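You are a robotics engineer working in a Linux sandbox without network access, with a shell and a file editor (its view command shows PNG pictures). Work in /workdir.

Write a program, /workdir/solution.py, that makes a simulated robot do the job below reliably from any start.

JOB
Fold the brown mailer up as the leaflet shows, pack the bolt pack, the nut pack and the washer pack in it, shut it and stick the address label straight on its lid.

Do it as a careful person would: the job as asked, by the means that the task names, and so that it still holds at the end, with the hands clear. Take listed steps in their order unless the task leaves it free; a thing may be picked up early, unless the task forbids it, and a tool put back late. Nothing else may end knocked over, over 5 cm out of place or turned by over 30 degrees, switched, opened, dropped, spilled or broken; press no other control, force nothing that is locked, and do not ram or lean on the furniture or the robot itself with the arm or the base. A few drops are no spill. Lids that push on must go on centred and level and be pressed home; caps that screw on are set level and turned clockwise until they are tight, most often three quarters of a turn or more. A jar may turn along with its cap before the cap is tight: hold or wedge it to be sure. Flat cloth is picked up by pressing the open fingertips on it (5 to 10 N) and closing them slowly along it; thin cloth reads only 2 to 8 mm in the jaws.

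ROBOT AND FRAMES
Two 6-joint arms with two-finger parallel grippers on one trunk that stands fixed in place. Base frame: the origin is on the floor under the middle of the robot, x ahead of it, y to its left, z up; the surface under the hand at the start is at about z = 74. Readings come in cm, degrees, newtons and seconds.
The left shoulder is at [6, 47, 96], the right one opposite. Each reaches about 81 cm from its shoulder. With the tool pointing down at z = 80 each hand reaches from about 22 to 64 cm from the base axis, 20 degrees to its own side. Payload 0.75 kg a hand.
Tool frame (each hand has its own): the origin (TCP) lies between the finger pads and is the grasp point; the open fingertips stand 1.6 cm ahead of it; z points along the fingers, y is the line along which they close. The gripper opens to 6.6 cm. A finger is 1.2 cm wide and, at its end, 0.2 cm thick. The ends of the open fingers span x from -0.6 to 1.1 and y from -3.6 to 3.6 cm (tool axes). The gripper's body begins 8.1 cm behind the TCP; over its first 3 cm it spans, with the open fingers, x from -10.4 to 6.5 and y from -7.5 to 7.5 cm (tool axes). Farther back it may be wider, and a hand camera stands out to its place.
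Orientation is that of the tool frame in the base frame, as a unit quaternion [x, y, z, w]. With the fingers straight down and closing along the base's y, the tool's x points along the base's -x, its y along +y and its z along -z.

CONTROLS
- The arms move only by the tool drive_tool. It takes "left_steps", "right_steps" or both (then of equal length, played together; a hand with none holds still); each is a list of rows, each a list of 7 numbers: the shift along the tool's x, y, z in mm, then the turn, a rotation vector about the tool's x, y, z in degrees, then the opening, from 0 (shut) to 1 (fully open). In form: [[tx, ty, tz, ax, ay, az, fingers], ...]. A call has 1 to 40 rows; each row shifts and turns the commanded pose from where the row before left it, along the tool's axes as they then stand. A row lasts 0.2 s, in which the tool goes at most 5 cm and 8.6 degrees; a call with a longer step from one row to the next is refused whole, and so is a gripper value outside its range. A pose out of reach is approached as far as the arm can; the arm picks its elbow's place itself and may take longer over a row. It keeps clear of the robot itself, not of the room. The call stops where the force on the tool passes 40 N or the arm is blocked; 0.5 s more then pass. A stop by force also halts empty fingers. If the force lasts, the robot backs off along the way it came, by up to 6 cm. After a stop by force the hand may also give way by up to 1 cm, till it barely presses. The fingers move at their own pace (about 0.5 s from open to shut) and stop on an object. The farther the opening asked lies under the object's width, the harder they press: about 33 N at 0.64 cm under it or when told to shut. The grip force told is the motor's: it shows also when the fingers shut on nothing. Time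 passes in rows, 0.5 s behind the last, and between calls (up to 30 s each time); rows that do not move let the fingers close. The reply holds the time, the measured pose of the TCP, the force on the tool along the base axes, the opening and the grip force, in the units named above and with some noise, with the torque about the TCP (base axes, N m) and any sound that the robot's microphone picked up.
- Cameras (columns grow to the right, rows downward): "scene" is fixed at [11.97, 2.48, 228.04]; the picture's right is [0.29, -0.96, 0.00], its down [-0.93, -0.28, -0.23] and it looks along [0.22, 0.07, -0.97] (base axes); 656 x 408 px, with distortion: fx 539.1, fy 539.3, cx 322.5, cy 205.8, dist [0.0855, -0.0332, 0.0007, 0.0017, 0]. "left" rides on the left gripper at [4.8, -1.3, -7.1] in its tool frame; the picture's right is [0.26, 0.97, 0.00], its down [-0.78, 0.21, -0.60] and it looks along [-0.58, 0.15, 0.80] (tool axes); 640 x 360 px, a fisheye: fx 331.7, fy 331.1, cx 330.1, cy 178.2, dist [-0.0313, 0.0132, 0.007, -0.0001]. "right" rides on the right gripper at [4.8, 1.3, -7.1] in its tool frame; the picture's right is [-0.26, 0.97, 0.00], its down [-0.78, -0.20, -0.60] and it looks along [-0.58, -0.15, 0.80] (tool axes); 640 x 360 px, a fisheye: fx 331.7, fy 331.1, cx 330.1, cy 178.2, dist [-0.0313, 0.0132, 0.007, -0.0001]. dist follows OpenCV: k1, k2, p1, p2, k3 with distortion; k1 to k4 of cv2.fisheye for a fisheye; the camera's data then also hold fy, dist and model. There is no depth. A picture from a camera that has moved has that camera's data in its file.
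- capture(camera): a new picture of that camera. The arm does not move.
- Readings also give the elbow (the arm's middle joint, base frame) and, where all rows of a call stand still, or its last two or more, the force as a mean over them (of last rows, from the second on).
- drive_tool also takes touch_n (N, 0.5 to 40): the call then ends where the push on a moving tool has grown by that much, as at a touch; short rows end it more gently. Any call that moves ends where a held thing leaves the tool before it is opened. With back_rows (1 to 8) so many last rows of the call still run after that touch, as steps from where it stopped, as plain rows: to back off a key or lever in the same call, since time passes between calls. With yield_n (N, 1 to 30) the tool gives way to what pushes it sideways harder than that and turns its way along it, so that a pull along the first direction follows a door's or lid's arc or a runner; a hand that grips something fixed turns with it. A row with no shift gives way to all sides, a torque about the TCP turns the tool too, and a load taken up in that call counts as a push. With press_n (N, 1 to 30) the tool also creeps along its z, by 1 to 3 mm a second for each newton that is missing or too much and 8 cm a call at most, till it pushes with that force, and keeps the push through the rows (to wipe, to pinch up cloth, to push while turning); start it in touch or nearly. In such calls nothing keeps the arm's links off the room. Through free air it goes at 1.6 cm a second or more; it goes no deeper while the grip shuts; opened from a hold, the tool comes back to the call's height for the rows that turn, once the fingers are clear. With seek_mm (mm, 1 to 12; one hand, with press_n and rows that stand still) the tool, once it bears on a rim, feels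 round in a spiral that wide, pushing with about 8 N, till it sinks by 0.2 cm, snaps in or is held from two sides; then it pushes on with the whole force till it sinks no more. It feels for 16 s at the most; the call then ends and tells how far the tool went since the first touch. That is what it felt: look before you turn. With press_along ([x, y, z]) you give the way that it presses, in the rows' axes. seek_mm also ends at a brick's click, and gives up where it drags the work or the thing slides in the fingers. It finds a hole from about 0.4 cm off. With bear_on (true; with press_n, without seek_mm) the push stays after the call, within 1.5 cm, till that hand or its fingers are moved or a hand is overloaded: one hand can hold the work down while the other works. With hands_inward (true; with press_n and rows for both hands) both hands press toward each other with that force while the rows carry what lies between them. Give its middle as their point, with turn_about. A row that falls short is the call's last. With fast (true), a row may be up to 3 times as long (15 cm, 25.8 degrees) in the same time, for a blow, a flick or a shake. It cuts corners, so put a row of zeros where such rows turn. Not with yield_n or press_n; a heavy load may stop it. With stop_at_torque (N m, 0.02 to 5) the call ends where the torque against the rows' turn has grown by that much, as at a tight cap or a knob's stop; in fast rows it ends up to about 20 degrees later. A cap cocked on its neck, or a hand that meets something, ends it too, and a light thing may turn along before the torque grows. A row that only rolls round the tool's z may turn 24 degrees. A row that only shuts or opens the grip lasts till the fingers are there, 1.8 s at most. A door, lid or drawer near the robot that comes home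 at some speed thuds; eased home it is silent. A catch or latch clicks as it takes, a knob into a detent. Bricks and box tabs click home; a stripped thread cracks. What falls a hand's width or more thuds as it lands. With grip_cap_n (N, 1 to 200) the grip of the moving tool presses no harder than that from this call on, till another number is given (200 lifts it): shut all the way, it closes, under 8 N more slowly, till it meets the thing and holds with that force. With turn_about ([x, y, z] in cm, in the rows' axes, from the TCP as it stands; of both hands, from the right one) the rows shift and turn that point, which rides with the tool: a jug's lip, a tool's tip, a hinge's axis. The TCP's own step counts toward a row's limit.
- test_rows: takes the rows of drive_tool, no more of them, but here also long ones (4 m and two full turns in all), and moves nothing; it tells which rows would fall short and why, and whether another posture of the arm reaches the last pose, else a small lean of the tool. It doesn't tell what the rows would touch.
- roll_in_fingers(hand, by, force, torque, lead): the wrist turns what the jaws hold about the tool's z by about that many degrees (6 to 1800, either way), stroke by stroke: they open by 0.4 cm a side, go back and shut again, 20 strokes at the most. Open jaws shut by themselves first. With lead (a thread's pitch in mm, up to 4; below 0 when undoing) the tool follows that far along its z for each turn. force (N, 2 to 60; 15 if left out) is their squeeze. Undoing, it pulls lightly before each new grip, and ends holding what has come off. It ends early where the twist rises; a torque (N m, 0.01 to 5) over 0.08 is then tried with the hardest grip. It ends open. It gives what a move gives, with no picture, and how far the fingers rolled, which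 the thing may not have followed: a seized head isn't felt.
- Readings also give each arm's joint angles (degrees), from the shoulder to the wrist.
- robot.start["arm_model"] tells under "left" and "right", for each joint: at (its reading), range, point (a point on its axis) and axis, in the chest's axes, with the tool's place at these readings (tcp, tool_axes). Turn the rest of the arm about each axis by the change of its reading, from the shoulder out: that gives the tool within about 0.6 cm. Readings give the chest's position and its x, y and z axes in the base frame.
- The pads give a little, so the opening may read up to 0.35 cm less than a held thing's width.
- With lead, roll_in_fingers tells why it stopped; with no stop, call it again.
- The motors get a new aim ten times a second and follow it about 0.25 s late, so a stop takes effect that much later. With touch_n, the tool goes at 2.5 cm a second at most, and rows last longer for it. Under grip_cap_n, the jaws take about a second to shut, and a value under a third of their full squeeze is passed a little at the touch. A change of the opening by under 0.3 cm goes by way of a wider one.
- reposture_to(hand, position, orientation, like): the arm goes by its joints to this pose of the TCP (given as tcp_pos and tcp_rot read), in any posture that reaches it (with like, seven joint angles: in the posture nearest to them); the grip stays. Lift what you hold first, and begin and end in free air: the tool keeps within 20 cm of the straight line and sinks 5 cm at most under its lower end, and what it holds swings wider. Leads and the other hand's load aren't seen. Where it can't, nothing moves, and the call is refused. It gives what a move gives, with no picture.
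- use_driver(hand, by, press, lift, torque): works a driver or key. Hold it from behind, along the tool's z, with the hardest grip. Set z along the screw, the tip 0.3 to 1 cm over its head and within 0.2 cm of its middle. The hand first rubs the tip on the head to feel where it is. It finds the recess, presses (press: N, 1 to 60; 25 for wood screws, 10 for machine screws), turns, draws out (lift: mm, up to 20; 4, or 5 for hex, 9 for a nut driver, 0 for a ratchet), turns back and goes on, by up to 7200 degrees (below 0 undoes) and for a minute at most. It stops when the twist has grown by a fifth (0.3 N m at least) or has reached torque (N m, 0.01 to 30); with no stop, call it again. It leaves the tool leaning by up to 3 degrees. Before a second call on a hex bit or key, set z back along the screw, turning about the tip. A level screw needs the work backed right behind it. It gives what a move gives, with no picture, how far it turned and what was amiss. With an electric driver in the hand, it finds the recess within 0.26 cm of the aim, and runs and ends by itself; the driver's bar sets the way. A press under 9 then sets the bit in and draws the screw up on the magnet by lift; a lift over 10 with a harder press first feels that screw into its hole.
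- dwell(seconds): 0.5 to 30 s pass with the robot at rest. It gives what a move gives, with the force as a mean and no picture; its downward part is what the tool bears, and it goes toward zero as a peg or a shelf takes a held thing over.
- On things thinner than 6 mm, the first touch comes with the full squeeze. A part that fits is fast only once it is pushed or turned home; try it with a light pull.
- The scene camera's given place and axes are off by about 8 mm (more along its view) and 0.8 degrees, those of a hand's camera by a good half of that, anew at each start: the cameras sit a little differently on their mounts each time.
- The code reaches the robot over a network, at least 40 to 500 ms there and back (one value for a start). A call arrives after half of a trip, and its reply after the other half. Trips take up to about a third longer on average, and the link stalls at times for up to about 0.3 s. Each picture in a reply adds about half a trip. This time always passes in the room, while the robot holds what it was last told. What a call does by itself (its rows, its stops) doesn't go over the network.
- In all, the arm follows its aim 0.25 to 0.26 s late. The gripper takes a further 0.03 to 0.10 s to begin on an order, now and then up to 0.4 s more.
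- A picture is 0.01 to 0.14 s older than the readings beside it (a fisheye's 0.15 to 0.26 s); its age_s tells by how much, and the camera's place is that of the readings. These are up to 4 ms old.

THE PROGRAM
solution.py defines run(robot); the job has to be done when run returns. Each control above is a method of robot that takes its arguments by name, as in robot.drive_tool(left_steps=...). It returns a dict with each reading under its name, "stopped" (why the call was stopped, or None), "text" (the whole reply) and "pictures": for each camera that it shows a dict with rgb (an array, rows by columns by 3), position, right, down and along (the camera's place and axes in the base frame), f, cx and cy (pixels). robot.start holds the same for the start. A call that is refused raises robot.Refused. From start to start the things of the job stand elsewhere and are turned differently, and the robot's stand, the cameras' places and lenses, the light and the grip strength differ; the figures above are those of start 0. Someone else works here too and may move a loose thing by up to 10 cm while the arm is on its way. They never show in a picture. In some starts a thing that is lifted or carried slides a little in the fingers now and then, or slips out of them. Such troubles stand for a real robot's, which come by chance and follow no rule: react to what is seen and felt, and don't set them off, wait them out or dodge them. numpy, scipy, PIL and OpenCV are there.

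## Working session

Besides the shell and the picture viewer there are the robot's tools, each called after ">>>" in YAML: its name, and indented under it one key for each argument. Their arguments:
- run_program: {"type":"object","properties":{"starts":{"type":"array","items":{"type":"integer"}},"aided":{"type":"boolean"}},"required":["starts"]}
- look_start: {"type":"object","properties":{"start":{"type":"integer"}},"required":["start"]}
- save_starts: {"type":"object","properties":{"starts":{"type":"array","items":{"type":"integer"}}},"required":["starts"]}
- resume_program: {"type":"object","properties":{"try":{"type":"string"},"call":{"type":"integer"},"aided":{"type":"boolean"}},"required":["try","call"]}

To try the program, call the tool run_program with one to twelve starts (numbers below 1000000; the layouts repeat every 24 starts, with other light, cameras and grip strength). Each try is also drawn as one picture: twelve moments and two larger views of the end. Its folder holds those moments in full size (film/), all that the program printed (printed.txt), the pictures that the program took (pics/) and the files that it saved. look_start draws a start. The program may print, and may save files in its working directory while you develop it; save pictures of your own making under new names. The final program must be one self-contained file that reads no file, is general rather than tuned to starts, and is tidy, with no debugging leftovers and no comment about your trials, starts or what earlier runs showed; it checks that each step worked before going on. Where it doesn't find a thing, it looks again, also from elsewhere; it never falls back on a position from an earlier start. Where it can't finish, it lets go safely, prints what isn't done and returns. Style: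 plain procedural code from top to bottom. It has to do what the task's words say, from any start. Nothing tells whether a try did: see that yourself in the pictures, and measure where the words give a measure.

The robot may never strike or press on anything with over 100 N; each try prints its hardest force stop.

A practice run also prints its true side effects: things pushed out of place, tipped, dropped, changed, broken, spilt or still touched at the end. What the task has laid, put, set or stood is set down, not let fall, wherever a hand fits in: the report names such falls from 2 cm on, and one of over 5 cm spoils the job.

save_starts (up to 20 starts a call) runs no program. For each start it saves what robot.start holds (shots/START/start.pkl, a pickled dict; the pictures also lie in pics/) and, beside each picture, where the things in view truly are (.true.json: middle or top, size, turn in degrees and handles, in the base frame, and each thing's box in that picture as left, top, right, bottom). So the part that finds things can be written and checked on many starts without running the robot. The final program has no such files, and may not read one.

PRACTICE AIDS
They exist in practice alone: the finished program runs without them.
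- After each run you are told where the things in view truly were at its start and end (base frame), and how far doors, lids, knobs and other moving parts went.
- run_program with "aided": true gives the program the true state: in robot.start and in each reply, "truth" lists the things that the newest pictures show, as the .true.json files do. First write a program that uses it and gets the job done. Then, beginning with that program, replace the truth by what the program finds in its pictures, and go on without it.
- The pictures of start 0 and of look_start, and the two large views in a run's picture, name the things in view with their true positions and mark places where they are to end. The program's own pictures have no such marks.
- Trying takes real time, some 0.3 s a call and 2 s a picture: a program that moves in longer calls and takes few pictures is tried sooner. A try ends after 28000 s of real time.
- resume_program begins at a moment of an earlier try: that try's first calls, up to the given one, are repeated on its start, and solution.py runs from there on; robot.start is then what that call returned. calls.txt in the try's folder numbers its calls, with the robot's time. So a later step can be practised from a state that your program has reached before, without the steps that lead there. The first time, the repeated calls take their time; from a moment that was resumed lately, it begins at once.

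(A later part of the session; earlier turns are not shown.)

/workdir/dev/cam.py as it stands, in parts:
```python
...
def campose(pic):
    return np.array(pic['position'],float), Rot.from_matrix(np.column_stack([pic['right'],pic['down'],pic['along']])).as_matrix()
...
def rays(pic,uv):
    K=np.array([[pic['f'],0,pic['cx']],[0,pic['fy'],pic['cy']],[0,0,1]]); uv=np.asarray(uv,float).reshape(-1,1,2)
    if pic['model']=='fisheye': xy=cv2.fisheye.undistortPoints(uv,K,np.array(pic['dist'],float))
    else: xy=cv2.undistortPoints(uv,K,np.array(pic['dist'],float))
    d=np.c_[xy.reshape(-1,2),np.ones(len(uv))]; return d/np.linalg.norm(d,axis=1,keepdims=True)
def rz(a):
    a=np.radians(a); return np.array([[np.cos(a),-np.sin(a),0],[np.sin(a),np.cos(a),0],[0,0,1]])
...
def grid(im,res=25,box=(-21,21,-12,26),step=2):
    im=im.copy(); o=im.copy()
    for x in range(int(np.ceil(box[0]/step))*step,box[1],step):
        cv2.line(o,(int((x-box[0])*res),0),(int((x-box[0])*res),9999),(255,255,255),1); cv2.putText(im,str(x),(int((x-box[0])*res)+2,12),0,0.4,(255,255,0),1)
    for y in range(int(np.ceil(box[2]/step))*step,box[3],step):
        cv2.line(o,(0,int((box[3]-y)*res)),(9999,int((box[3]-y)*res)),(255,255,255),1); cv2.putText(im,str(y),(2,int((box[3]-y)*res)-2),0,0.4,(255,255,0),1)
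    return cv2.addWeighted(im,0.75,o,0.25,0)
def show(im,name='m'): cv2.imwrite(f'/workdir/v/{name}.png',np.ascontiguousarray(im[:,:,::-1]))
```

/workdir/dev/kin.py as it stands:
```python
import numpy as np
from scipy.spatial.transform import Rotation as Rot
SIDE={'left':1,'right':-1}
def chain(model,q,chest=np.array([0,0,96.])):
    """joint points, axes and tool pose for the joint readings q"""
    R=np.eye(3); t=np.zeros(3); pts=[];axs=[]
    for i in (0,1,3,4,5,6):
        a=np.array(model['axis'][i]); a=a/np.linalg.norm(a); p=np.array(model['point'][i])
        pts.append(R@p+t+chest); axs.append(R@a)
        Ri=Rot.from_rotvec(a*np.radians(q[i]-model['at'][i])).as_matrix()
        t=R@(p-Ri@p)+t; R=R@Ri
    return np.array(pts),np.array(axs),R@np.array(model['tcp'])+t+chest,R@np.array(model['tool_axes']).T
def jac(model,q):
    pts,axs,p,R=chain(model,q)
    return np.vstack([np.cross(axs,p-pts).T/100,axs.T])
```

```bash
cd /workdir; cat > dev/flat.py <<'E'
from cam import *
from scipy.ndimage import distance_transform_edt
HALF=[(0,-9.15),(0.5,-9.28),(0.87,-9.65),(1,-10.15),(8.25,-10.15),(8.25,-9.95),(10.5,-9.8),(12.85,-8.4),(12.85,-5.9),(12.5,-5.45),(12.5,-5.3),(13.58,-5.3),(13.58,-4.95),(19.05,-4.65),(19.05,-0.95),(19.3,-0.85),
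      (19.3,0.85),(19.05,0.95),(19.05,4.65),(13.58,4.95),(13.58,5.3),(12.5,5.3),(12.5,5.45),(12.85,5.9),(12.85,8.4),(10.5,9.8),(8.25,9.95),(8.25,10.15),(7.6,10.3),(8.5,10.7),(9.6,11.6),(10.7,13.3),(11.6,15),(11.6,18.3),(7.5,19.6),(7.5,20.15),(7.1,20.15),(7.1,22.8),(6.7,23.8),(5.6,24.4),(0,24.4)]
def sdf_of(half,res=20):
    pts=np.array(half+[(-x,y) for x,y in half[::-1]])
    m=np.zeros((70*res,70*res),np.uint8)
    cv2.fillPoly(m,[np.round((pts+[35,28])*res*16).astype(np.int32)],1,cv2.LINE_8,4)
    for s in(1,-1):
        cv2.fillPoly(m,[np.round((np.array([(s*7.72,-1.05),(s*8.1,-1.05),(s*8.1,1.05),(s*7.72,1.05)])+[35,28])*res*16).astype(np.int32)],0,cv2.LINE_8,4)
    d=np.where(m>0,-(distance_transform_edt(m)-1.0),distance_transform_edt(1-m))/res
    return lambda xy:map_coordinates(d,[(xy[:,1]+28)*res,(xy[:,0]+35)*res],order=1,mode='nearest')
SDF=sdf_of(HALF)
def edges(pic):
    im=cv2.GaussianBlur(pic['rgb'].astype(np.float32),(0,0),0.8)
    r,g,b=im[...,0],im[...,1],im[...,2]; s=r+g+b+1
    brown=((r-g)/s>0.035)&((g-b)/s>0.025)&(s>150)
    green=((g-r)/s>0.04)&((g-b)/s>0.0)&(s>100)
    k=np.ones((7,7),np.uint8)
    near=(cv2.dilate(brown.astype(np.uint8),k)>0)&(cv2.dilate(green.astype(np.uint8),k)>0)
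    F=r-g
    gx=cv2.Sobel(F,cv2.CV_32F,1,0)/8; gy=cv2.Sobel(F,cv2.CV_32F,0,1)/8; mag=np.hypot(gx,gy)
    y,x=np.nonzero(near&(mag>3)); m=mag[y,x]; nx,ny=gx[y,x]/m,gy[y,x]/m
    a=map_coordinates(mag,[y-ny,x-nx],order=1); c=map_coordinates(mag,[y+ny,x+nx],order=1)
    ok=(m>=a)&(m>c); t=0.5*(a-c)/(a-2*m+c-1e-6)
    for sg,mask in ((1,brown),(-1,green)):
        ok&=map_coordinates(mask.astype(np.float32),[y+sg*3*ny,x+sg*3*nx],order=0)>0
    return np.c_[x+t*nx,y+t*ny][ok]
def resid(D,p,R,c,yaw):
    d=D@R.T; out=[]
    for z in (74.0,74.3):
        P=p+d*((z-p[2])/np.minimum(d[:,2],-0.05))[:,None]
        out.append(SDF(((P-[c[0],c[1],0])@rz(yaw))[:,:2]))
    return np.minimum(*out),((P-[c[0],c[1],0])@rz(yaw))[:,:2]
def fitcam(pic,c,yaw,x0=None):
    uv=edges(pic); D=rays(pic,uv); p0,R0=campose(pic)
    tcp=p0+R0@[0,4,7.5]
    def P(x):
        Q=Rot.from_rotvec(x[3:]).as_matrix(); return tcp+Q@(p0-tcp)+x[:3],Q@R0
    x=np.zeros(6) if x0 is None else x0
    for sc in (2,1,0.4,0.15,0.06):
        s=least_squares(lambda x:np.r_[resid(D,*P(x),c,yaw)[0],x[:3]*sc*1.0,x[3:]*sc*5],x,loss='cauchy',f_scale=sc,x_scale=[1,1,1,.05,.05,.05],diff_step=None); x=s.x
    r,xy=resid(D,*P(x),c,yaw)
    J=s.jac; cov=np.linalg.inv(J.T@J)*0.05**2*10
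    return P(x),x,r,xy,cov
E
cd dev; cat > a1.py <<'E'
from flat import *
res={}; allxy=[]
for st in (20,13,44):
    log=pickle.load(open(f'../runs/006_start{st}/log.pkl','rb'))
    t=[t for t in log[0][2]['truth'] if t['name']=='brown mailer'][0]; out=[]; last={}
    for i,l in enumerate(log):
        if l[0]!='capture': continue
        h=l[1]['camera']; pic=l[2]['pictures'][h]; r=log[i-1][2]
        (p,R),x,rr,xy,cov=fitcam(pic,t['centre'],t['yaw'])
        p0,R0=campose(pic); Rt=Rot.from_quat(r[h+'_tcp_rot']).as_matrix(); pt=np.array(r[h+'_tcp_pos'])
        Q=R@R0.T; dt=p+Q@(pt-p0)-pt; w=np.degrees(Rot.from_matrix(Q).as_rotvec())
        good=np.mean(abs(rr)<0.12)
        if st!=44: print(st,h[0],len(rr),f'{good:.2f}','dtcp',dt,'w',w.round(1),'wtool',(Rt.T@w).round(1),np.array(r[h+'_joint angles'])[[0,1,3,4,5,6]].round(0))
        out.append(dict(h=h,r=r,p=p,R=R,p0=p0,R0=R0,good=good,cov=cov,n=len(rr),cmd=log[i-1][3][h]))
        if good>0.5: allxy.append(xy[abs(rr)<0.6])
    res[st]=(log[0][2]['arm_model'],out)
pickle.dump(res,open('a1.pkl','wb'))
xy=np.vstack(allxy); im=np.zeros((38*36,21*36,3),np.uint8)
for x,y in xy:
    u,v=int(abs(x)*36),int((26-y)*36)
    if 0<=u<im.shape[1] and 0<=v<im.shape[0]: im[v,u]=np.minimum(im[v,u].astype(int)+60,255)
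cv2.polylines(im,[np.int32((np.array(HALF)*[1,-1]+[0,26])*36)],False,(255,0,0),1)
show(grid(im,36,(0,21,-12,26),1))
E
python3 a1.py
```

```text
20 r 1060 0.74 dtcp [0.02 0.64 0.41] w [ 0.4 -1.1  0.2] wtool [ 0.6 -1.  -0.2] [56. 40. 71. -1. 69.  6.]
20 r 1043 0.93 dtcp [0.13 0.35 0.03] w [-0.4 -1.7 -0.1] wtool [ 1.1 -1.3 -0.2] [41. 30. 85. 26. 72.  3.]
20 r 1052 0.72 dtcp [-0.16  0.52  0.4 ] w [-0.3 -0.4  0.3] wtool [ 0.2  0.4 -0.4] [ 36.  39.  76.  11.  55. -85.]
20 r 1159 0.73 dtcp [0.04 0.43 0.34] w [-0.6 -0.4  0.2] wtool [ 0.   0.7 -0.1] [ 30.  43.  68.  15.  74. -91.]
20 r 1241 0.64 dtcp [0.11 0.67 0.46] w [ 0.4 -0.9 -0. ] wtool [ 0.2 -1.   0. ] [61. 29. 84.  0. 67. 22.]
20 r 919 0.78 dtcp [0.03 0.66 0.46] w [ 0.3 -1.   0.5] wtool [ 0.8 -0.7 -0.5] [ 48.  24.  94.  -6.  57. -21.]
20 r 967 0.75 dtcp [-0.11  0.63  0.43] w [ 0.1 -0.9  0.4] wtool [ 0.9 -0.2 -0.5] [ 40.  29.  93.   1.  48. -50.]
20 r 1055 0.78 dtcp [-0.08  0.58  0.32] w [-0.  -0.6  0.1] wtool [ 0.6  0.2 -0.1] [ 43.  47.  53.  -0.  80. -64.]
20 r 1234 0.66 dtcp [-0.03  0.6   0.53] w [ 0.5 -1.2  0.4] wtool [-0.5 -1.2 -0.4] [ 63.  32.  85. -10.  55.  66.]
20 r 1018 0.83 dtcp [0.08 0.42 0.34] w [ 0.2 -1.5  0.2] wtool [ 0.2 -1.5 -0.4] [52. 34. 82.  7. 59. 31.]
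20 r 1286 0.67 dtcp [0.12 0.64 0.44] w [ 0.4 -1.  -0. ] wtool [ 0.2 -1.   0. ] [60. 38. 73.  0. 70. 26.]
20 r 946 0.80 dtcp [0.02 0.57 0.38] w [ 0.  -1.   0.3] wtool [ 1.  -0.1 -0.4] [ 41.  37.  79.   4.  65. -45.]
20 r 987 0.74 dtcp [0.14 0.41 0.36] w [ 0.  -1.   0.3] wtool [ 0.7 -0.4 -0.6] [ 41.  32.  87.  18.  58. -27.]
20 r 1216 0.68 dtcp [0.12 0.39 0.39] w [ 0.3 -1.4  0.1] wtool [-0.1 -1.4 -0.3] [56. 32. 75.  6. 66. 48.]
20 r 1075 0.69 dtcp [-0.11  0.35  0.37] w [-0.1 -0.5  0.4] wtool [ 0.3  0.2 -0.5] [ 39.  32.  88.  16.  51. -81.]
20 r 1316 0.58 dtcp [-0.25 -0.06  0.55] w [-0.4 -0.7  0.1] wtool [ 0.  -0.8 -0.3] [ 67.  40.  75. 162. -53. -80.]
20 l 1300 0.69 dtcp [-0.85 -0.56 -0.08] w [ 1.6 -4.   0.3] wtool [-4.2 -1.1 -0. ] [48. 29. 87.  7. 64. -9.]
20 l 964 0.89 dtcp [-0.78 -0.44  0.01] w [ 1.3 -4.6  0.7] wtool [-4.7 -0.3 -0.7] [ 50.  34.  72.   2.  75. -21.]
20 l 1341 0.86 dtcp [-0.27 -0.17 -0.08] w [ 1.7 -4.   0.6] wtool [-2.9  3.2 -0.7] [ 40.  45.  62.   1.  76. -75.]
20 l 1130 0.77 dtcp [-0.93 -0.65 -0.04] w [ 1.  -4.3  0.4] wtool [-4.1 -1.7 -0.3] [53. 43. 68.  2. 70. -2.]
20 l 1034 0.90 dtcp [-0.73 -0.61  0.08] w [ 0.5 -3.3 -0.4] wtool [-3.1  0.4  1.1] [ 48.  23. 102.   3.  42. -45.]
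20 l 1141 0.75 dtcp [-0.91 -0.56 -0.14] w [ 1.5 -3.5  0.3] wtool [-3.5 -1.5  0.1] [49. 33. 81. 11. 64. -0.]
20 l 1349 0.65 dtcp [-1.05 -0.84  0.01] w [ 0.7 -3.6  0.3] wtool [-2.7 -2.5  0.2] [55. 33. 82.  4. 60. 16.]
20 l 1363 0.64 dtcp [-0.96 -0.67 -0.12] w [ 1.1 -3.9  0.3] wtool [-3.7 -1.5  0.3] [52. 27. 89.  9. 59. -4.]
20 l 1018 0.87 dtcp [-0.38 -0.64  0.41] w [-0.1 -4.3  0.1] wtool [-3.9  1.8 -0.4] [ 52.  37.  71. -15.  67. -58.]
20 l 1444 0.65 dtcp [-1.   -0.63 -0.16] w [ 1.4 -3.9  0.3] wtool [-3.9 -1.3  0.3] [50. 24. 93. 11. 58. -8.]
20 l 1274 0.74 dtcp [-1.15 -0.76 -0.13] w [ 0.9 -3.5 -0.1] wtool [-3.1 -1.4  0.9] [53. 29. 93. 12. 48. -5.]
20 l 1147 0.75 dtcp [-1.2  -1.66  0.39] w [-2.3 -3.5 -2.1] wtool [-3.5 -3.  -0.3] [ 70.  29. 102. -48.  57.  13.]
20 l 978 0.84 dtcp [-0.68 -0.43  0.09] w [ 1.  -3.5 -0.4] wtool [-3.4  0.9  1.1] [ 39.  21. 103.   3.  43. -52.]
20 l 1028 0.79 dtcp [-0.97 -0.66 -0.11] w [ 1.  -3.9  0.2] wtool [-3.2 -2.4  0.1] [51. 44. 65.  4. 68. 12.]
20 l 1052 0.84 dtcp [-0.63 -0.46  0.  ] w [ 0.8 -4.2  0.3] wtool [-4.2  0.6 -0.4] [ 52.  42.  70.   1.  70. -34.]
20 l 1059 0.84 dtcp [-0.63 -0.43 -0.01] w [ 0.9 -4.2  0.2] wtool [-4.2  0.3 -0.3] [ 52.  42.  72.   2.  69. -31.]
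13 r 1184 0.79 dtcp [ 0.04 -0.53 -0.52] w [0.2 2.5 0.2] wtool [-2.   1.4 -0.2] [58. 31. 87. -1. 62.  7.]
13 r 1016 0.87 dtcp [-0.02  0.06 -0.06] w [2.2 1.7 0.6] wtool [-2.6  0.7 -0.8] [41. 21. 98. 27. 67. -0.]
13 r 1189 0.66 dtcp [ 0.2  -0.17 -0.38] w [1.7 2.1 0.4] wtool [-1.2 -2.5  0.2] [ 35.  31.  91.  12.  48. -89.]
13 r 1169 0.73 dtcp [ 0.09  0.02 -0.05] w [2.6 2.2 0.5] wtool [-1.  -3.2 -0.6] [ 28.  34.  84.  16.  67. -94.]
13 r 1101 0.82 dtcp [-0.01 -0.44 -0.54] w [ 0.3  2.4 -0.3] wtool [-2.4  0.4  0.3] [ 48.  16. 107.  -6.  52. -21.]
13 r 1160 0.74 dtcp [-0.09 -0.27 -0.19] w [2.2 2.3 0.8] wtool [-2.  -2.4 -1. ] [ 39.  42.  68.  10.  75. -63.]
13 r 1004 0.83 dtcp [ 0.01 -0.23 -0.17] w [2.  2.5 1.1] wtool [-3.1 -0.5 -1.3] [ 42.  42.  68.  14.  78. -28.]
13 r 1145 0.79 dtcp [ 0.17 -0.35 -0.47] w [ 0.9  2.3 -0.1] wtool [-2.2 -0.9  0.5] [ 40.  23. 105.   2.  42. -52.]
13 r 1114 0.76 dtcp [-0.11 -0.43 -0.42] w [1.6 2.5 0.7] wtool [-1.9 -2.2 -0.7] [ 42.  36.  73.  -0.  71. -65.]
13 r 863 0.85 dtcp [ 0.29 -0.93 -0.76] w [-0.7  1.9 -0.1] wtool [0.6 2.  0. ] [ 65.  24.  98. -12.  50.  70.]
13 r 1139 0.86 dtcp [ 0.03 -0.29 -0.44] w [0.3 2.1 0.3] wtool [-0.9  2.   0. ] [52. 25. 96.  7. 53. 30.]
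13 r 1179 0.90 dtcp [-0.01 -0.67 -0.67] w [0.2 2.1 0.4] wtool [-1.3  1.6 -0.4] [61. 29. 88.  0. 63. 28.]
13 r 1124 0.82 dtcp [-0.06 -0.25 -0.33] w [1.4 2.2 0.2] wtool [-2.4 -1.2 -0.2] [ 41.  28.  94.   4.  59. -46.]
13 r 1082 0.82 dtcp [-0.01 -0.05 -0.23] w [1.6 1.5 0.2] wtool [-2.1 -0.6  0. ] [ 40.  23. 100.  19.  52. -30.]
13 r 893 0.86 dtcp [ 0.07 -0.31 -0.45] w [-0.   2.4  0.5] wtool [-0.2  2.4 -0.2] [56. 24. 90.  6. 60. 49.]
13 r 1094 0.68 dtcp [ 0.26 -0.14 -0.3 ] w [1.7 2.1 0.4] wtool [-1.4 -2.4  0.3] [ 38.  24. 102.  18.  46. -84.]
13 l 1245 0.83 dtcp [-0.24 -0.08 -0.18] w [ 1.9 -3.8  0.1] wtool [-0.1 -4.2  0.9] [ 73.  52.  52. -16.  65. 102.]
13 l 950 0.89 dtcp [ 0.34  0.15 -0.29] w [ 3.4 -3.5 -0.8] wtool [-4.8  0.8  0.8] [54. 31. 84.  7. 64. -3.]
13 l 967 0.87 dtcp [ 0.63  0.01 -0.2 ] w [ 3.  -3.6  0. ] wtool [-4.4  1.6 -0.1] [ 55.  35.  69.   2.  76. -16.]
13 l 1371 0.85 dtcp [ 0.53 -0.33 -0.25] w [ 3.  -3.1 -0.5] wtool [-1.6  4.   0.3] [ 45.  44.  63.   1.  75. -69.]
13 l 976 0.85 dtcp [ 0.4   0.06 -0.21] w [ 3.2 -3.9 -0.1] wtool [-5.   0.3  0.1] [58. 44. 63.  2. 72.  3.]
13 l 1075 0.86 dtcp [ 0.33 -0.38 -0.15] w [ 2.3 -2.8 -1.2] wtool [-2.5  2.   2. ] [ 54.  24. 100.   1.  43. -36.]
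13 l 989 0.87 dtcp [ 0.2   0.19 -0.39] w [ 3.6 -3.4 -0.6] wtool [-4.9  0.2  0.7] [54. 35. 78. 10. 64.  6.]
13 l 940 0.87 dtcp [ 0.22  0.09 -0.31] w [ 3.1 -3.7 -0.5] wtool [-4.7 -1.   0.9] [60. 35. 78.  4. 61. 22.]
13 l 996 0.87 dtcp [ 0.28  0.09 -0.38] w [ 3.2 -3.5 -0.6] wtool [-4.6  0.4  1.1] [58. 29. 86.  8. 59.  2.]
13 l 863 0.86 dtcp [ 0.52 -0.68  0.28] w [ 2.2 -4.  -0.3] wtool [-2.8  3.6  0.6] [ 57.  39.  68. -15.  70. -54.]
13 l 949 0.89 dtcp [ 0.27  0.13 -0.39] w [ 3.2 -3.4 -0.8] wtool [-4.5  0.7  1.1] [56. 26. 90. 10. 58. -1.]
13 l 1027 0.88 dtcp [ 0.15  0.07 -0.41] w [ 2.9 -3.2 -1.1] wtool [-4.   0.5  1.7] [58. 31. 90. 10. 48.  2.]
13 l 1240 0.83 dtcp [ 0.34 -0.28 -0.09] w [ 2.5 -2.4 -1.3] wtool [-2.1  2.2  2.1] [ 46.  21. 104.   1.  42. -44.]
13 l 928 0.86 dtcp [ 0.21  0.08 -0.22] w [ 3.6 -3.8  0. ] wtool [-5.1 -0.7  0.2] [56. 46. 61.  3. 70. 17.]
13 l 976 0.86 dtcp [ 0.56 -0.12 -0.22] w [ 2.6 -3.7 -0.4] wtool [-3.9  2.4  0.3] [ 57.  44.  66.   1.  71. -29.]
13 l 1071 0.88 dtcp [ 0.58 -0.1  -0.19] w [ 2.7 -3.7 -0.5] wtool [-4.   2.2  0.3] [ 57.  43.  68.   1.  70. -26.]
```

View /workdir/v/m.png

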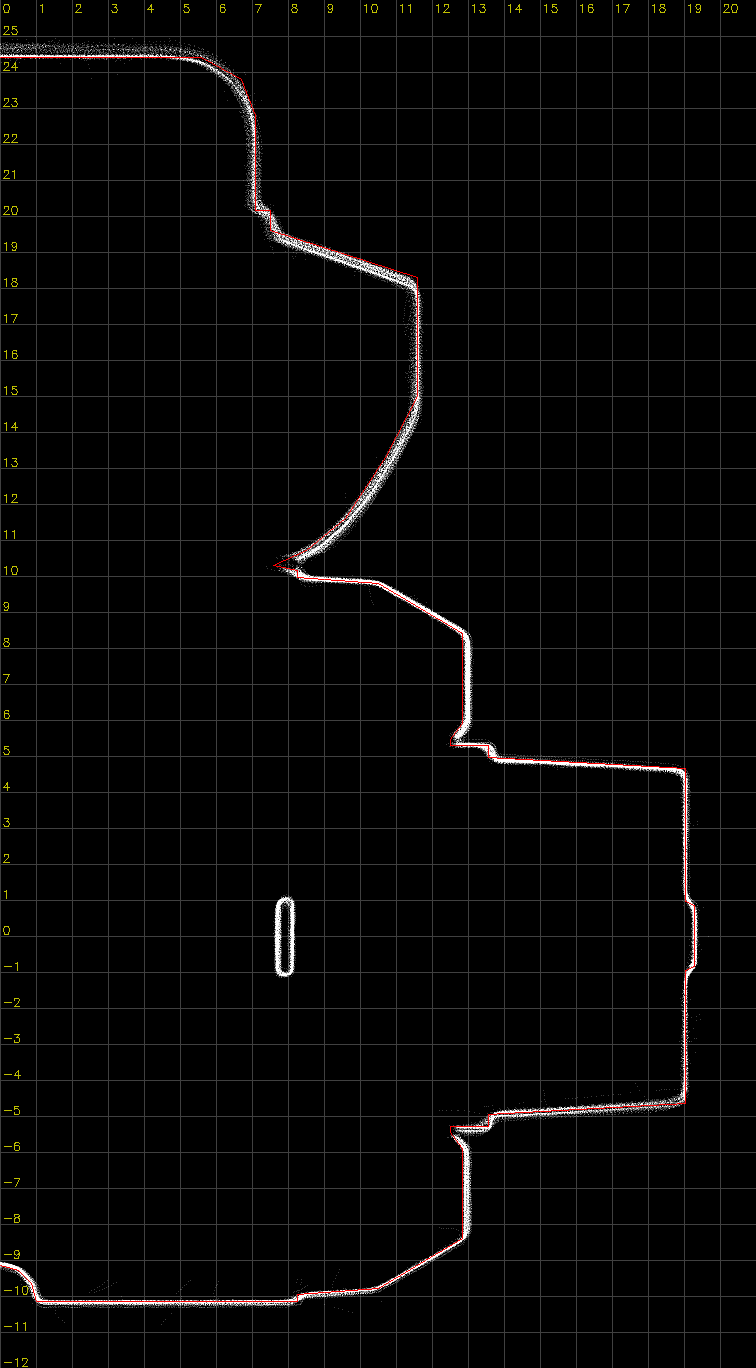

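```bash
cd /workdir/dev; python3 - <<'E'
import re
s=open('flat.py').read()
a=s.index('HALF=['); b=s.index('def sdf_of')
s=s[:a]+'''HALF=[(0,-9.13),(0.5,-9.26),(0.87,-9.63),(1.02,-10.15),(8.25,-10.15),(8.25,-9.97),(10.5,-9.8),(12.92,-8.4),(12.92,-5.9),(12.55,-5.45),(12.55,-5.32),(13.58,-5.32),(13.58,-4.92),(19.05,-4.62),(19.05,-1.0),(19.32,-0.85),
      (19.32,0.85),(19.05,1.0),(19.05,4.62),(13.58,4.92),(13.58,5.32),(12.55,5.32),(12.55,5.45),(12.92,5.9),(12.92,8.4),(10.5,9.8),(8.25,9.97),(8.25,10.15),(7.6,10.25),(8.2,10.45),(8.9,10.87),(9.7,11.6),(10.6,12.9),(11.25,14.0),(11.6,14.85),(11.6,18.13),(7.5,19.47),(7.5,20.15),(7.07,20.15),(7.07,22.7),(6.85,23.4),(6.4,24.0),(5.8,24.37),(5.1,24.5),(0,24.5)]
'''+s[b:]
open('flat.py','w').write(s)
E
python3 a1.py >/dev/null; cat > a2.py <<'E'
from cam import *
from kin import *
res=pickle.load(open('a1.pkl','rb'))
J6=[0,1,3,4,5,6]
def grav(pts,axs,p):
    # rough link masses at rough centres
    cs=[(pts[1]*.4+pts[2]*.6,0.8,1),(pts[2]*.5+pts[4]*.5,0.75,2),(pts[4]*.6+p*.4,0.75,5)]
    t=np.zeros(6)
    for c,m,upto in cs:
        for j in range(upto+1): t[j]+=np.cross((c-pts[j])/100,[0,0,-9.8*m])@axs[j]
    return t
for st,(model,out) in res.items():
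  for h in ('right','left'):
    O=[o for o in out if o['h']==h and o['good']>0.5]
    for o in O:
        q=o['r'][h+'_joint angles']; pts,axs,p,R=chain(model[h],q)
        o['pts'],o['axs'],o['g']=pts,axs,grav(pts,axs,p)
        o['fkerr']=p-o['r'][h+'_tcp_pos']
        F=np.array(o['r'][h+'_ft_force']); M=np.array(o['r'][h+'_moment']); o['tau']=jac(model[h],q).T@np.r_[F,M]
    def f(x,mode):
        rs=[]
        for o in O:
            dq=x[:6].copy()
            if mode>=1: dq+=x[12:18]*o['g']
            if mode>=2: dq+=x[18:24]*np.tanh(o['tau']/0.2)
            dq=np.radians(dq)
            w=dq@o['axs']; d=dq@np.cross(o['axs'],o['p0']-o['pts'])
            d=d+o['R0']@x[6:9]; w=w+o['R0']@np.radians(x[9:12])
            wm=Rot.from_matrix(o['R']@o['R0'].T).as_rotvec()
            tcp=np.array(o['r'][h+'_tcp_pos'])
            e=o['p']-o['p0']-d; ew=wm-w
            rs.append(np.r_[e+np.cross(ew,tcp-o['p0']),np.degrees(ew)*0.3])
        return np.r_[np.ravel(rs),x[:6]*0.01,x[6:9]*0.2,x[9:12]*0.15,x[12:18]*0.02,x[18:]*0.05]
    for mode in (0,1,2):
        s=least_squares(f,np.zeros(24),args=(mode,),loss='soft_l1',f_scale=0.1); r=s.fun[:6*len(O)].reshape(-1,6)
        print(st,h[0],mode,'rms',r[:,:3].std(0),(r[:,3:]/0.3).std(0),'dq',s.x[:6].round(1),'cam',s.x[6:12].round(1),s.x[12:18].round(1) if mode else '',s.x[18:].round(2) if mode>1 else '')
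  print('fk err',np.abs([o['fkerr'] for o in O]).max(0))
E
python3 a2.py
```

```text
20 r 0 rms [0.04 0.04 0.04] [0.09 0.08 0.06] dq [ 0.6  0.1 -0.1 -0.9 -0.7  0.7] cam [ 0.1  0.4 -0.2 -0.2  0.2  0.1]  
20 r 1 rms [0.03 0.04 0.04] [0.09 0.07 0.05] dq [ 0.6  0.3 -0.8 -0.9 -0.7  0.7] cam [ 0.1  0.4 -0.2 -0.2  0.2  0.2] [-0.  -0.   0.2  0.8 -0.1 -0. ] 
20 r 2 rms [0.03 0.03 0.04] [0.09 0.07 0.05] dq [ 0.6  0.3 -0.6 -0.9 -0.7  0.7] cam [ 0.1  0.4 -0.2 -0.2  0.2  0.1] [ 0.  -0.   0.2  0.8 -0.1 -0. ] [-0.02 -0.02  0.01  0.01  0.01  0.  ]
20 l 0 rms [0.04 0.13 0.05] [0.17 0.11 0.24] dq [ 2.3 -0.2  0.4 -4.  -2.1  4. ] cam [-0.3 -0.5 -0.4 -0.1  0.2  0.2]  
20 l 1 rms [0.05 0.1  0.04] [0.24 0.09 0.23] dq [ 2.3 -0.1 -1.4 -4.1 -2.3  4. ] cam [-0.3 -0.4 -0.4 -0.   0.1  0.1] [ 0.  -0.   0.6  0.3 -0.4 -0. ] 
20 l 2 rms [0.05 0.09 0.04] [0.23 0.09 0.24] dq [ 2.3  0.3 -1.4 -4.  -2.4  4. ] cam [-0.3 -0.4 -0.4 -0.   0.1  0.1] [ 0.  -0.1  0.6  0.1 -0.3 -0. ] [-0.03 -0.05  0.07  0.04 -0.03  0.1 ]
fk err [0.05 0.05 0.08]
13 r 0 rms [0.04 0.06 0.04] [0.13 0.12 0.06] dq [-1.4  0.1 -0.4  2.9  1.7 -3.1] cam [-0.1 -0.3  0.5 -0.5 -0.1 -0.1]  
13 r 1 rms [0.04 0.06 0.03] [0.13 0.11 0.05] dq [-1.3  0.7 -1.   2.9  1.6 -3.1] cam [-0.1 -0.3  0.4 -0.5 -0.1 -0. ] [-0.  -0.1  0.2 -0.4 -0.4 -0. ] 
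13 r 2 rms [0.04 0.06 0.03] [0.13 0.11 0.05] dq [-1.3  0.8 -1.3  2.9  1.6 -3.1] cam [-0.1 -0.3  0.4 -0.5 -0.1 -0. ] [-0.  -0.1  0.3 -0.3 -0.3 -0. ] [-0.   -0.01  0.01 -0.   -0.05 -0.  ]
13 l 0 rms [0.06 0.03 0.05] [0.11 0.11 0.09] dq [ 1.6  0.9 -1.  -4.5  0.5  2.7] cam [ 0.2  0.1 -0.  -0.3  0.6  0.3]  
13 l 1 rms [0.05 0.02 0.05] [0.1  0.15 0.07] dq [ 1.6  1.2 -0.5 -4.5  0.5  2.6] cam [ 0.2  0.2 -0.1 -0.3  0.6  0.3] [ 0.  -0.  -0.2 -0.9  0.2 -0. ] 
13 l 2 rms [0.05 0.02 0.05] [0.09 0.14 0.07] dq [ 1.6  1.1 -0.6 -4.5  0.5  2.6] cam [ 0.2  0.2 -0.1 -0.3  0.6  0.3] [-0.  -0.  -0.1 -0.9  0.2 -0. ] [ 0.01  0.03 -0.04 -0.    0.03 -0.04]
fk err [0.06 0.07 0.07]
44 r 0 rms [0.04 0.06 0.06] [0.07 0.09 0.1 ] dq [ 0.6 -0.   0.3 -0.8 -1.   0.3] cam [ 0.3  0.2  0.2 -0.4 -0.2 -0.2]  
44 r 1 rms [0.04 0.04 0.06] [0.1  0.09 0.06] dq [ 0.6  0.3 -0.8 -0.8 -0.9  0.3] cam [ 0.3  0.1  0.3 -0.4 -0.2 -0.2] [ 0.  -0.1  0.4  1.  -0.2 -0. ] 
44 r 2 rms [0.04 0.04 0.04] [0.11 0.09 0.07] dq [ 0.6  0.1 -0.6 -0.8 -0.9  0.3] cam [ 0.3  0.1  0.3 -0.4 -0.2 -0.2] [-0.  -0.   0.3  1.  -0.2 -0. ] [-0.    0.03 -0.06 -0.03  0.1   0.03]
44 l 0 rms [0.05 0.11 0.05] [0.15 0.1  0.17] dq [ 2.3  0.1 -0.  -3.9 -1.9  4.2] cam [-0.6 -0.3 -0.4 -0.3 -0.1 -0. ]  
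44 l 1 rms [0.06 0.09 0.05] [0.2  0.08 0.16] dq [ 2.3  0.2 -1.4 -3.9 -2.   4.2] cam [-0.6 -0.3 -0.5 -0.3 -0.1 -0. ] [-0.  -0.   0.5  0.3 -0.2 -0. ] 
44 l 2 rms [0.06 0.08 0.05] [0.19 0.08 0.18] dq [ 2.3  0.3 -1.2 -3.9 -2.1  4.1] cam [-0.6 -0.3 -0.5 -0.3 -0.1 -0. ] [ 0.  -0.   0.4  0.2 -0.4 -0. ] [0.04 0.   0.01 0.05 0.02 0.05]
fk err [0.07 0.05 0.04]
```

```bash
cd /workdir/dev; cat > a3.py <<'E'
from cam import *
from kin import *
J6=[0,1,3,4,5,6]
def grav(pts,axs,p):
    cs=[(pts[1]*.4+pts[2]*.6,0.8,1),(pts[2]*.5+pts[4]*.5,0.75,2),(pts[4]*.6+p*.4,0.75,5)]
    t=np.zeros(6)
    for c,m,upto in cs:
        for j in range(upto+1): t[j]+=np.cross((c-pts[j])/100,[0,0,-9.8*m])@axs[j]
    return t
for st in (20,13,44):
  log=pickle.load(open(f'../runs/006_start{st}/log.pkl','rb')); model=log[0][2]['arm_model']
  for h in ('right','left'):
    rows=[];prev=None
    for i,l in enumerate(log):
        if l[0]=='drive_tool' and h+'_steps' in l[1] and log[i-1][0]=='reposture_to':
            r=l[2]; q=np.array(r[h+'_joint angles']); pc,Rc=l[3][h]
            p=np.array(r[h+'_tcp_pos']); R=Rot.from_quat(r[h+'_tcp_rot']).as_matrix()
            J=jac(model[h],q); dq=np.degrees(np.linalg.solve(J,np.r_[(pc-p)/100,Rot.from_matrix(Rc@R.T).as_rotvec()]))
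            tau=J.T@np.r_[r[h+'_ft_force'],r[h+'_moment']]
            pts,axs,pp,_=chain(model[h],q)
            if prev is not None: rows.append((dq,tau,grav(pts,axs,pp),q[J6]-prev))
            prev=q[J6]
    dq,tau,g,mv=[np.array(a) for a in zip(*rows)]
    for j in range(6):
        A=np.c_[np.sign(mv[:,j]),g[:,j],np.ones(len(g))]; c=np.linalg.lstsq(A[:,:2],dq[:,j],rcond=None)[0]
        B=np.c_[tau[:,j],g[:,j]]; d=np.linalg.lstsq(B,dq[:,j],rcond=None)[0]
        print(st,h[0],j,'dq~sign,grav',c,'res %.2f'%(dq[:,j]-A[:,:2]@c).std(),' dq~tau,grav',d,'res %.2f'%(dq[:,j]-B@d).std(),'g mean %.1f'%g[:,j].mean())
    if st==20 and h=='right': print(np.c_[dq,mv.round(0)])
E
python3 a3.py
```

```text
20 r 0 dq~sign,grav [0.14 0.  ] res 0.12  dq~tau,grav [0.01 0.  ] res 0.18 g mean 0.0
20 r 1 dq~sign,grav [ 0.7  -0.17] res 0.17  dq~tau,grav [ 0.76 -0.2 ] res 0.62 g mean 7.3
20 r 2 dq~sign,grav [ 0.41 -0.14] res 0.13  dq~tau,grav [-0.14 -0.13] res 0.14 g mean 3.0
20 r 3 dq~sign,grav [ 0.11 -1.52] res 0.12  dq~tau,grav [ 0.24 -1.79] res 0.15 g mean -0.0
20 r 4 dq~sign,grav [ 0.08 -1.97] res 0.17  dq~tau,grav [ 0.05 -2.85] res 0.16 g mean 0.0
20 r 5 dq~sign,grav [    0.33 -3565.92] res 0.17  dq~tau,grav [   -3.49 -5453.57] res 0.17 g mean 0.0
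[[  -0.15   -1.87   -0.01    0.48    0.04   -0.45  -15.    -10.     14.     27.      3.     -3.  ]
 [  -0.24   -0.57   -0.81    0.11   -0.14   -0.67   -5.     10.     -9.    -15.    -17.    -88.  ]
 [  -0.1    -0.41   -1.      0.32    0.29   -0.37   -6.      3.     -8.      4.     19.     -6.  ]
 [   0.19   -1.84   -0.24   -0.11    0.13    0.47   31.    -14.     16.    -15.     -7.    112.  ]
 [  -0.07   -1.83   -0.05   -0.15   -0.09   -0.15  -12.     -4.     10.     -6.    -10.    -42.  ]
 [  -0.03   -0.59   -0.64    0.01   -0.28   -0.34   -8.      4.     -2.      7.     -9.    -30.  ]
 [   0.19   -0.55   -0.98    0.01    0.21   -0.26    3.     18.    -40.     -2.     32.    -14.  ]
 [   0.27   -2.01    0.06   -0.38   -0.22    0.72   20.    -15.     32.    -10.    -25.    130.  ]
 [  -0.1    -0.58   -0.78    0.15   -0.09   -0.27  -11.      1.     -3.     17.      4.    -35.  ]
 [  -0.24   -0.52   -0.89   -0.04    0.07   -0.16    8.      5.     -9.     -6.     11.     -5.  ]
 [  -0.18   -1.99   -0.11    0.32    0.04   -0.29  -18.     -2.      6.      4.     -5.    -71.  ]
 [  -0.3    -1.98    0.19    0.36   -0.53    0.11   -0.     -5.      8.     14.     -8.     18.  ]
 [   0.11   -0.6    -0.7     0.19   -0.28    0.28   15.      0.    -11.    -12.      8.     75.  ]
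 [  -0.22   -1.06    0.18    0.2    -0.47   -0.31  -17.      0.     13.     10.    -15.   -129.  ]
 [   0.14   -0.59   -0.83    0.23   -0.06   -0.02   28.      8.    -13.    146.   -104.      1.  ]]
20 l 0 dq~sign,grav [0.17 0.  ] res 0.10  dq~tau,grav [0.17 0.  ] res 0.19 g mean 0.0
20 l 1 dq~sign,grav [ 0.7  -0.17] res 0.14  dq~tau,grav [ 0.45 -0.21] res 0.63 g mean 7.2
20 l 2 dq~sign,grav [ 0.34 -0.13] res 0.17  dq~tau,grav [-0.11 -0.12] res 0.17 g mean 3.0
20 l 3 dq~sign,grav [ 0.08 -1.22] res 0.15  dq~tau,grav [ 0.24 -1.69] res 0.17 g mean -0.0
20 l 4 dq~sign,grav [ 0.02 -0.69] res 0.16  dq~tau,grav [ 0.02 -0.77] res 0.16 g mean 0.0
20 l 5 dq~sign,grav [   0.31 -257.36] res 0.23  dq~tau,grav [  -2.83 -718.25] res 0.25 g mean 0.0
13 r 0 dq~sign,grav [0.17 0.  ] res 0.11  dq~tau,grav [-0.29  0.  ] res 0.16 g mean 0.0
13 r 1 dq~sign,grav [ 0.61 -0.17] res 0.23  dq~tau,grav [-0.13 -0.14] res 0.62 g mean 6.6
13 r 2 dq~sign,grav [ 0.36 -0.16] res 0.14  dq~tau,grav [-0.14 -0.15] res 0.14 g mean 2.9
13 r 3 dq~sign,grav [ 0.02 -1.93] res 0.13  dq~tau,grav [-0.47 -2.45] res 0.11 g mean -0.1
13 r 4 dq~sign,grav [ 0.02 -1.28] res 0.19  dq~tau,grav [ 0.02 -1.4 ] res 0.19 g mean 0.0
13 r 5 dq~sign,grav [   0.22 -267.29] res 0.19  dq~tau,grav [  -2.27 -550.06] res 0.23 g mean 0.0
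13 l 0 dq~sign,grav [0.21 0.  ] res 0.10  dq~tau,grav [-0.37  0.  ] res 0.19 g mean 0.0
13 l 1 dq~sign,grav [ 0.78 -0.18] res 0.13  dq~tau,grav [ 0.9  -0.22] res 0.60 g mean 7.3
13 l 2 dq~sign,grav [ 0.41 -0.16] res 0.28  dq~tau,grav [-0.14 -0.16] res 0.21 g mean 3.1
13 l 3 dq~sign,grav [ 0.1  -0.76] res 0.11  dq~tau,grav [-0.31 -1.02] res 0.13 g mean -0.0
13 l 4 dq~sign,grav [ 0.06 -0.58] res 0.23  dq~tau,grav [ 0.03 -0.85] res 0.23 g mean 0.0
13 l 5 dq~sign,grav [   0.25 2432.34] res 0.11  dq~tau,grav [  -2.59 4214.24] res 0.15 g mean 0.0
44 r 0 dq~sign,grav [0.16 0.  ] res 0.12  dq~tau,grav [-0.  0.] res 0.20 g mean 0.0
44 r 1 dq~sign,grav [ 0.74 -0.18] res 0.17  dq~tau,grav [ 0.38 -0.17] res 0.71 g mean 7.3
44 r 2 dq~sign,grav [ 0.43 -0.16] res 0.17  dq~tau,grav [-0.15 -0.15] res 0.16 g mean 3.0
44 r 3 dq~sign,grav [ 0.08 -0.71] res 0.11  dq~tau,grav [ 0.55 -0.92] res 0.11 g mean -0.0
44 r 4 dq~sign,grav [ 0.17 -1.1 ] res 0.14  dq~tau,grav [ 0.05 -2.39] res 0.18 g mean 0.0
44 r 5 dq~sign,grav [   0.22 4000.88] res 0.18  dq~tau,grav [  -2.82 3208.32] res 0.16 g mean -0.0
44 l 0 dq~sign,grav [0.15 0.  ] res 0.09  dq~tau,grav [-0.15  0.  ] res 0.16 g mean 0.0
44 l 1 dq~sign,grav [ 0.7  -0.16] res 0.16  dq~tau,grav [ 0.24 -0.19] res 0.69 g mean 7.2
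44 l 2 dq~sign,grav [ 0.33 -0.17] res 0.17  dq~tau,grav [-0.11 -0.15] res 0.17 g mean 3.0
44 l 3 dq~sign,grav [ 0.03 -1.29] res 0.10  dq~tau,grav [-0.33 -1.68] res 0.08 g mean -0.0
44 l 4 dq~sign,grav [ 0.01 -1.28] res 0.15  dq~tau,grav [-0.01 -1.4 ] res 0.15 g mean 0.0
44 l 5 dq~sign,grav [  0.28 533.87] res 0.17  dq~tau,grav [  -2.51 1022.06] res 0.16 g mean -0.0
```

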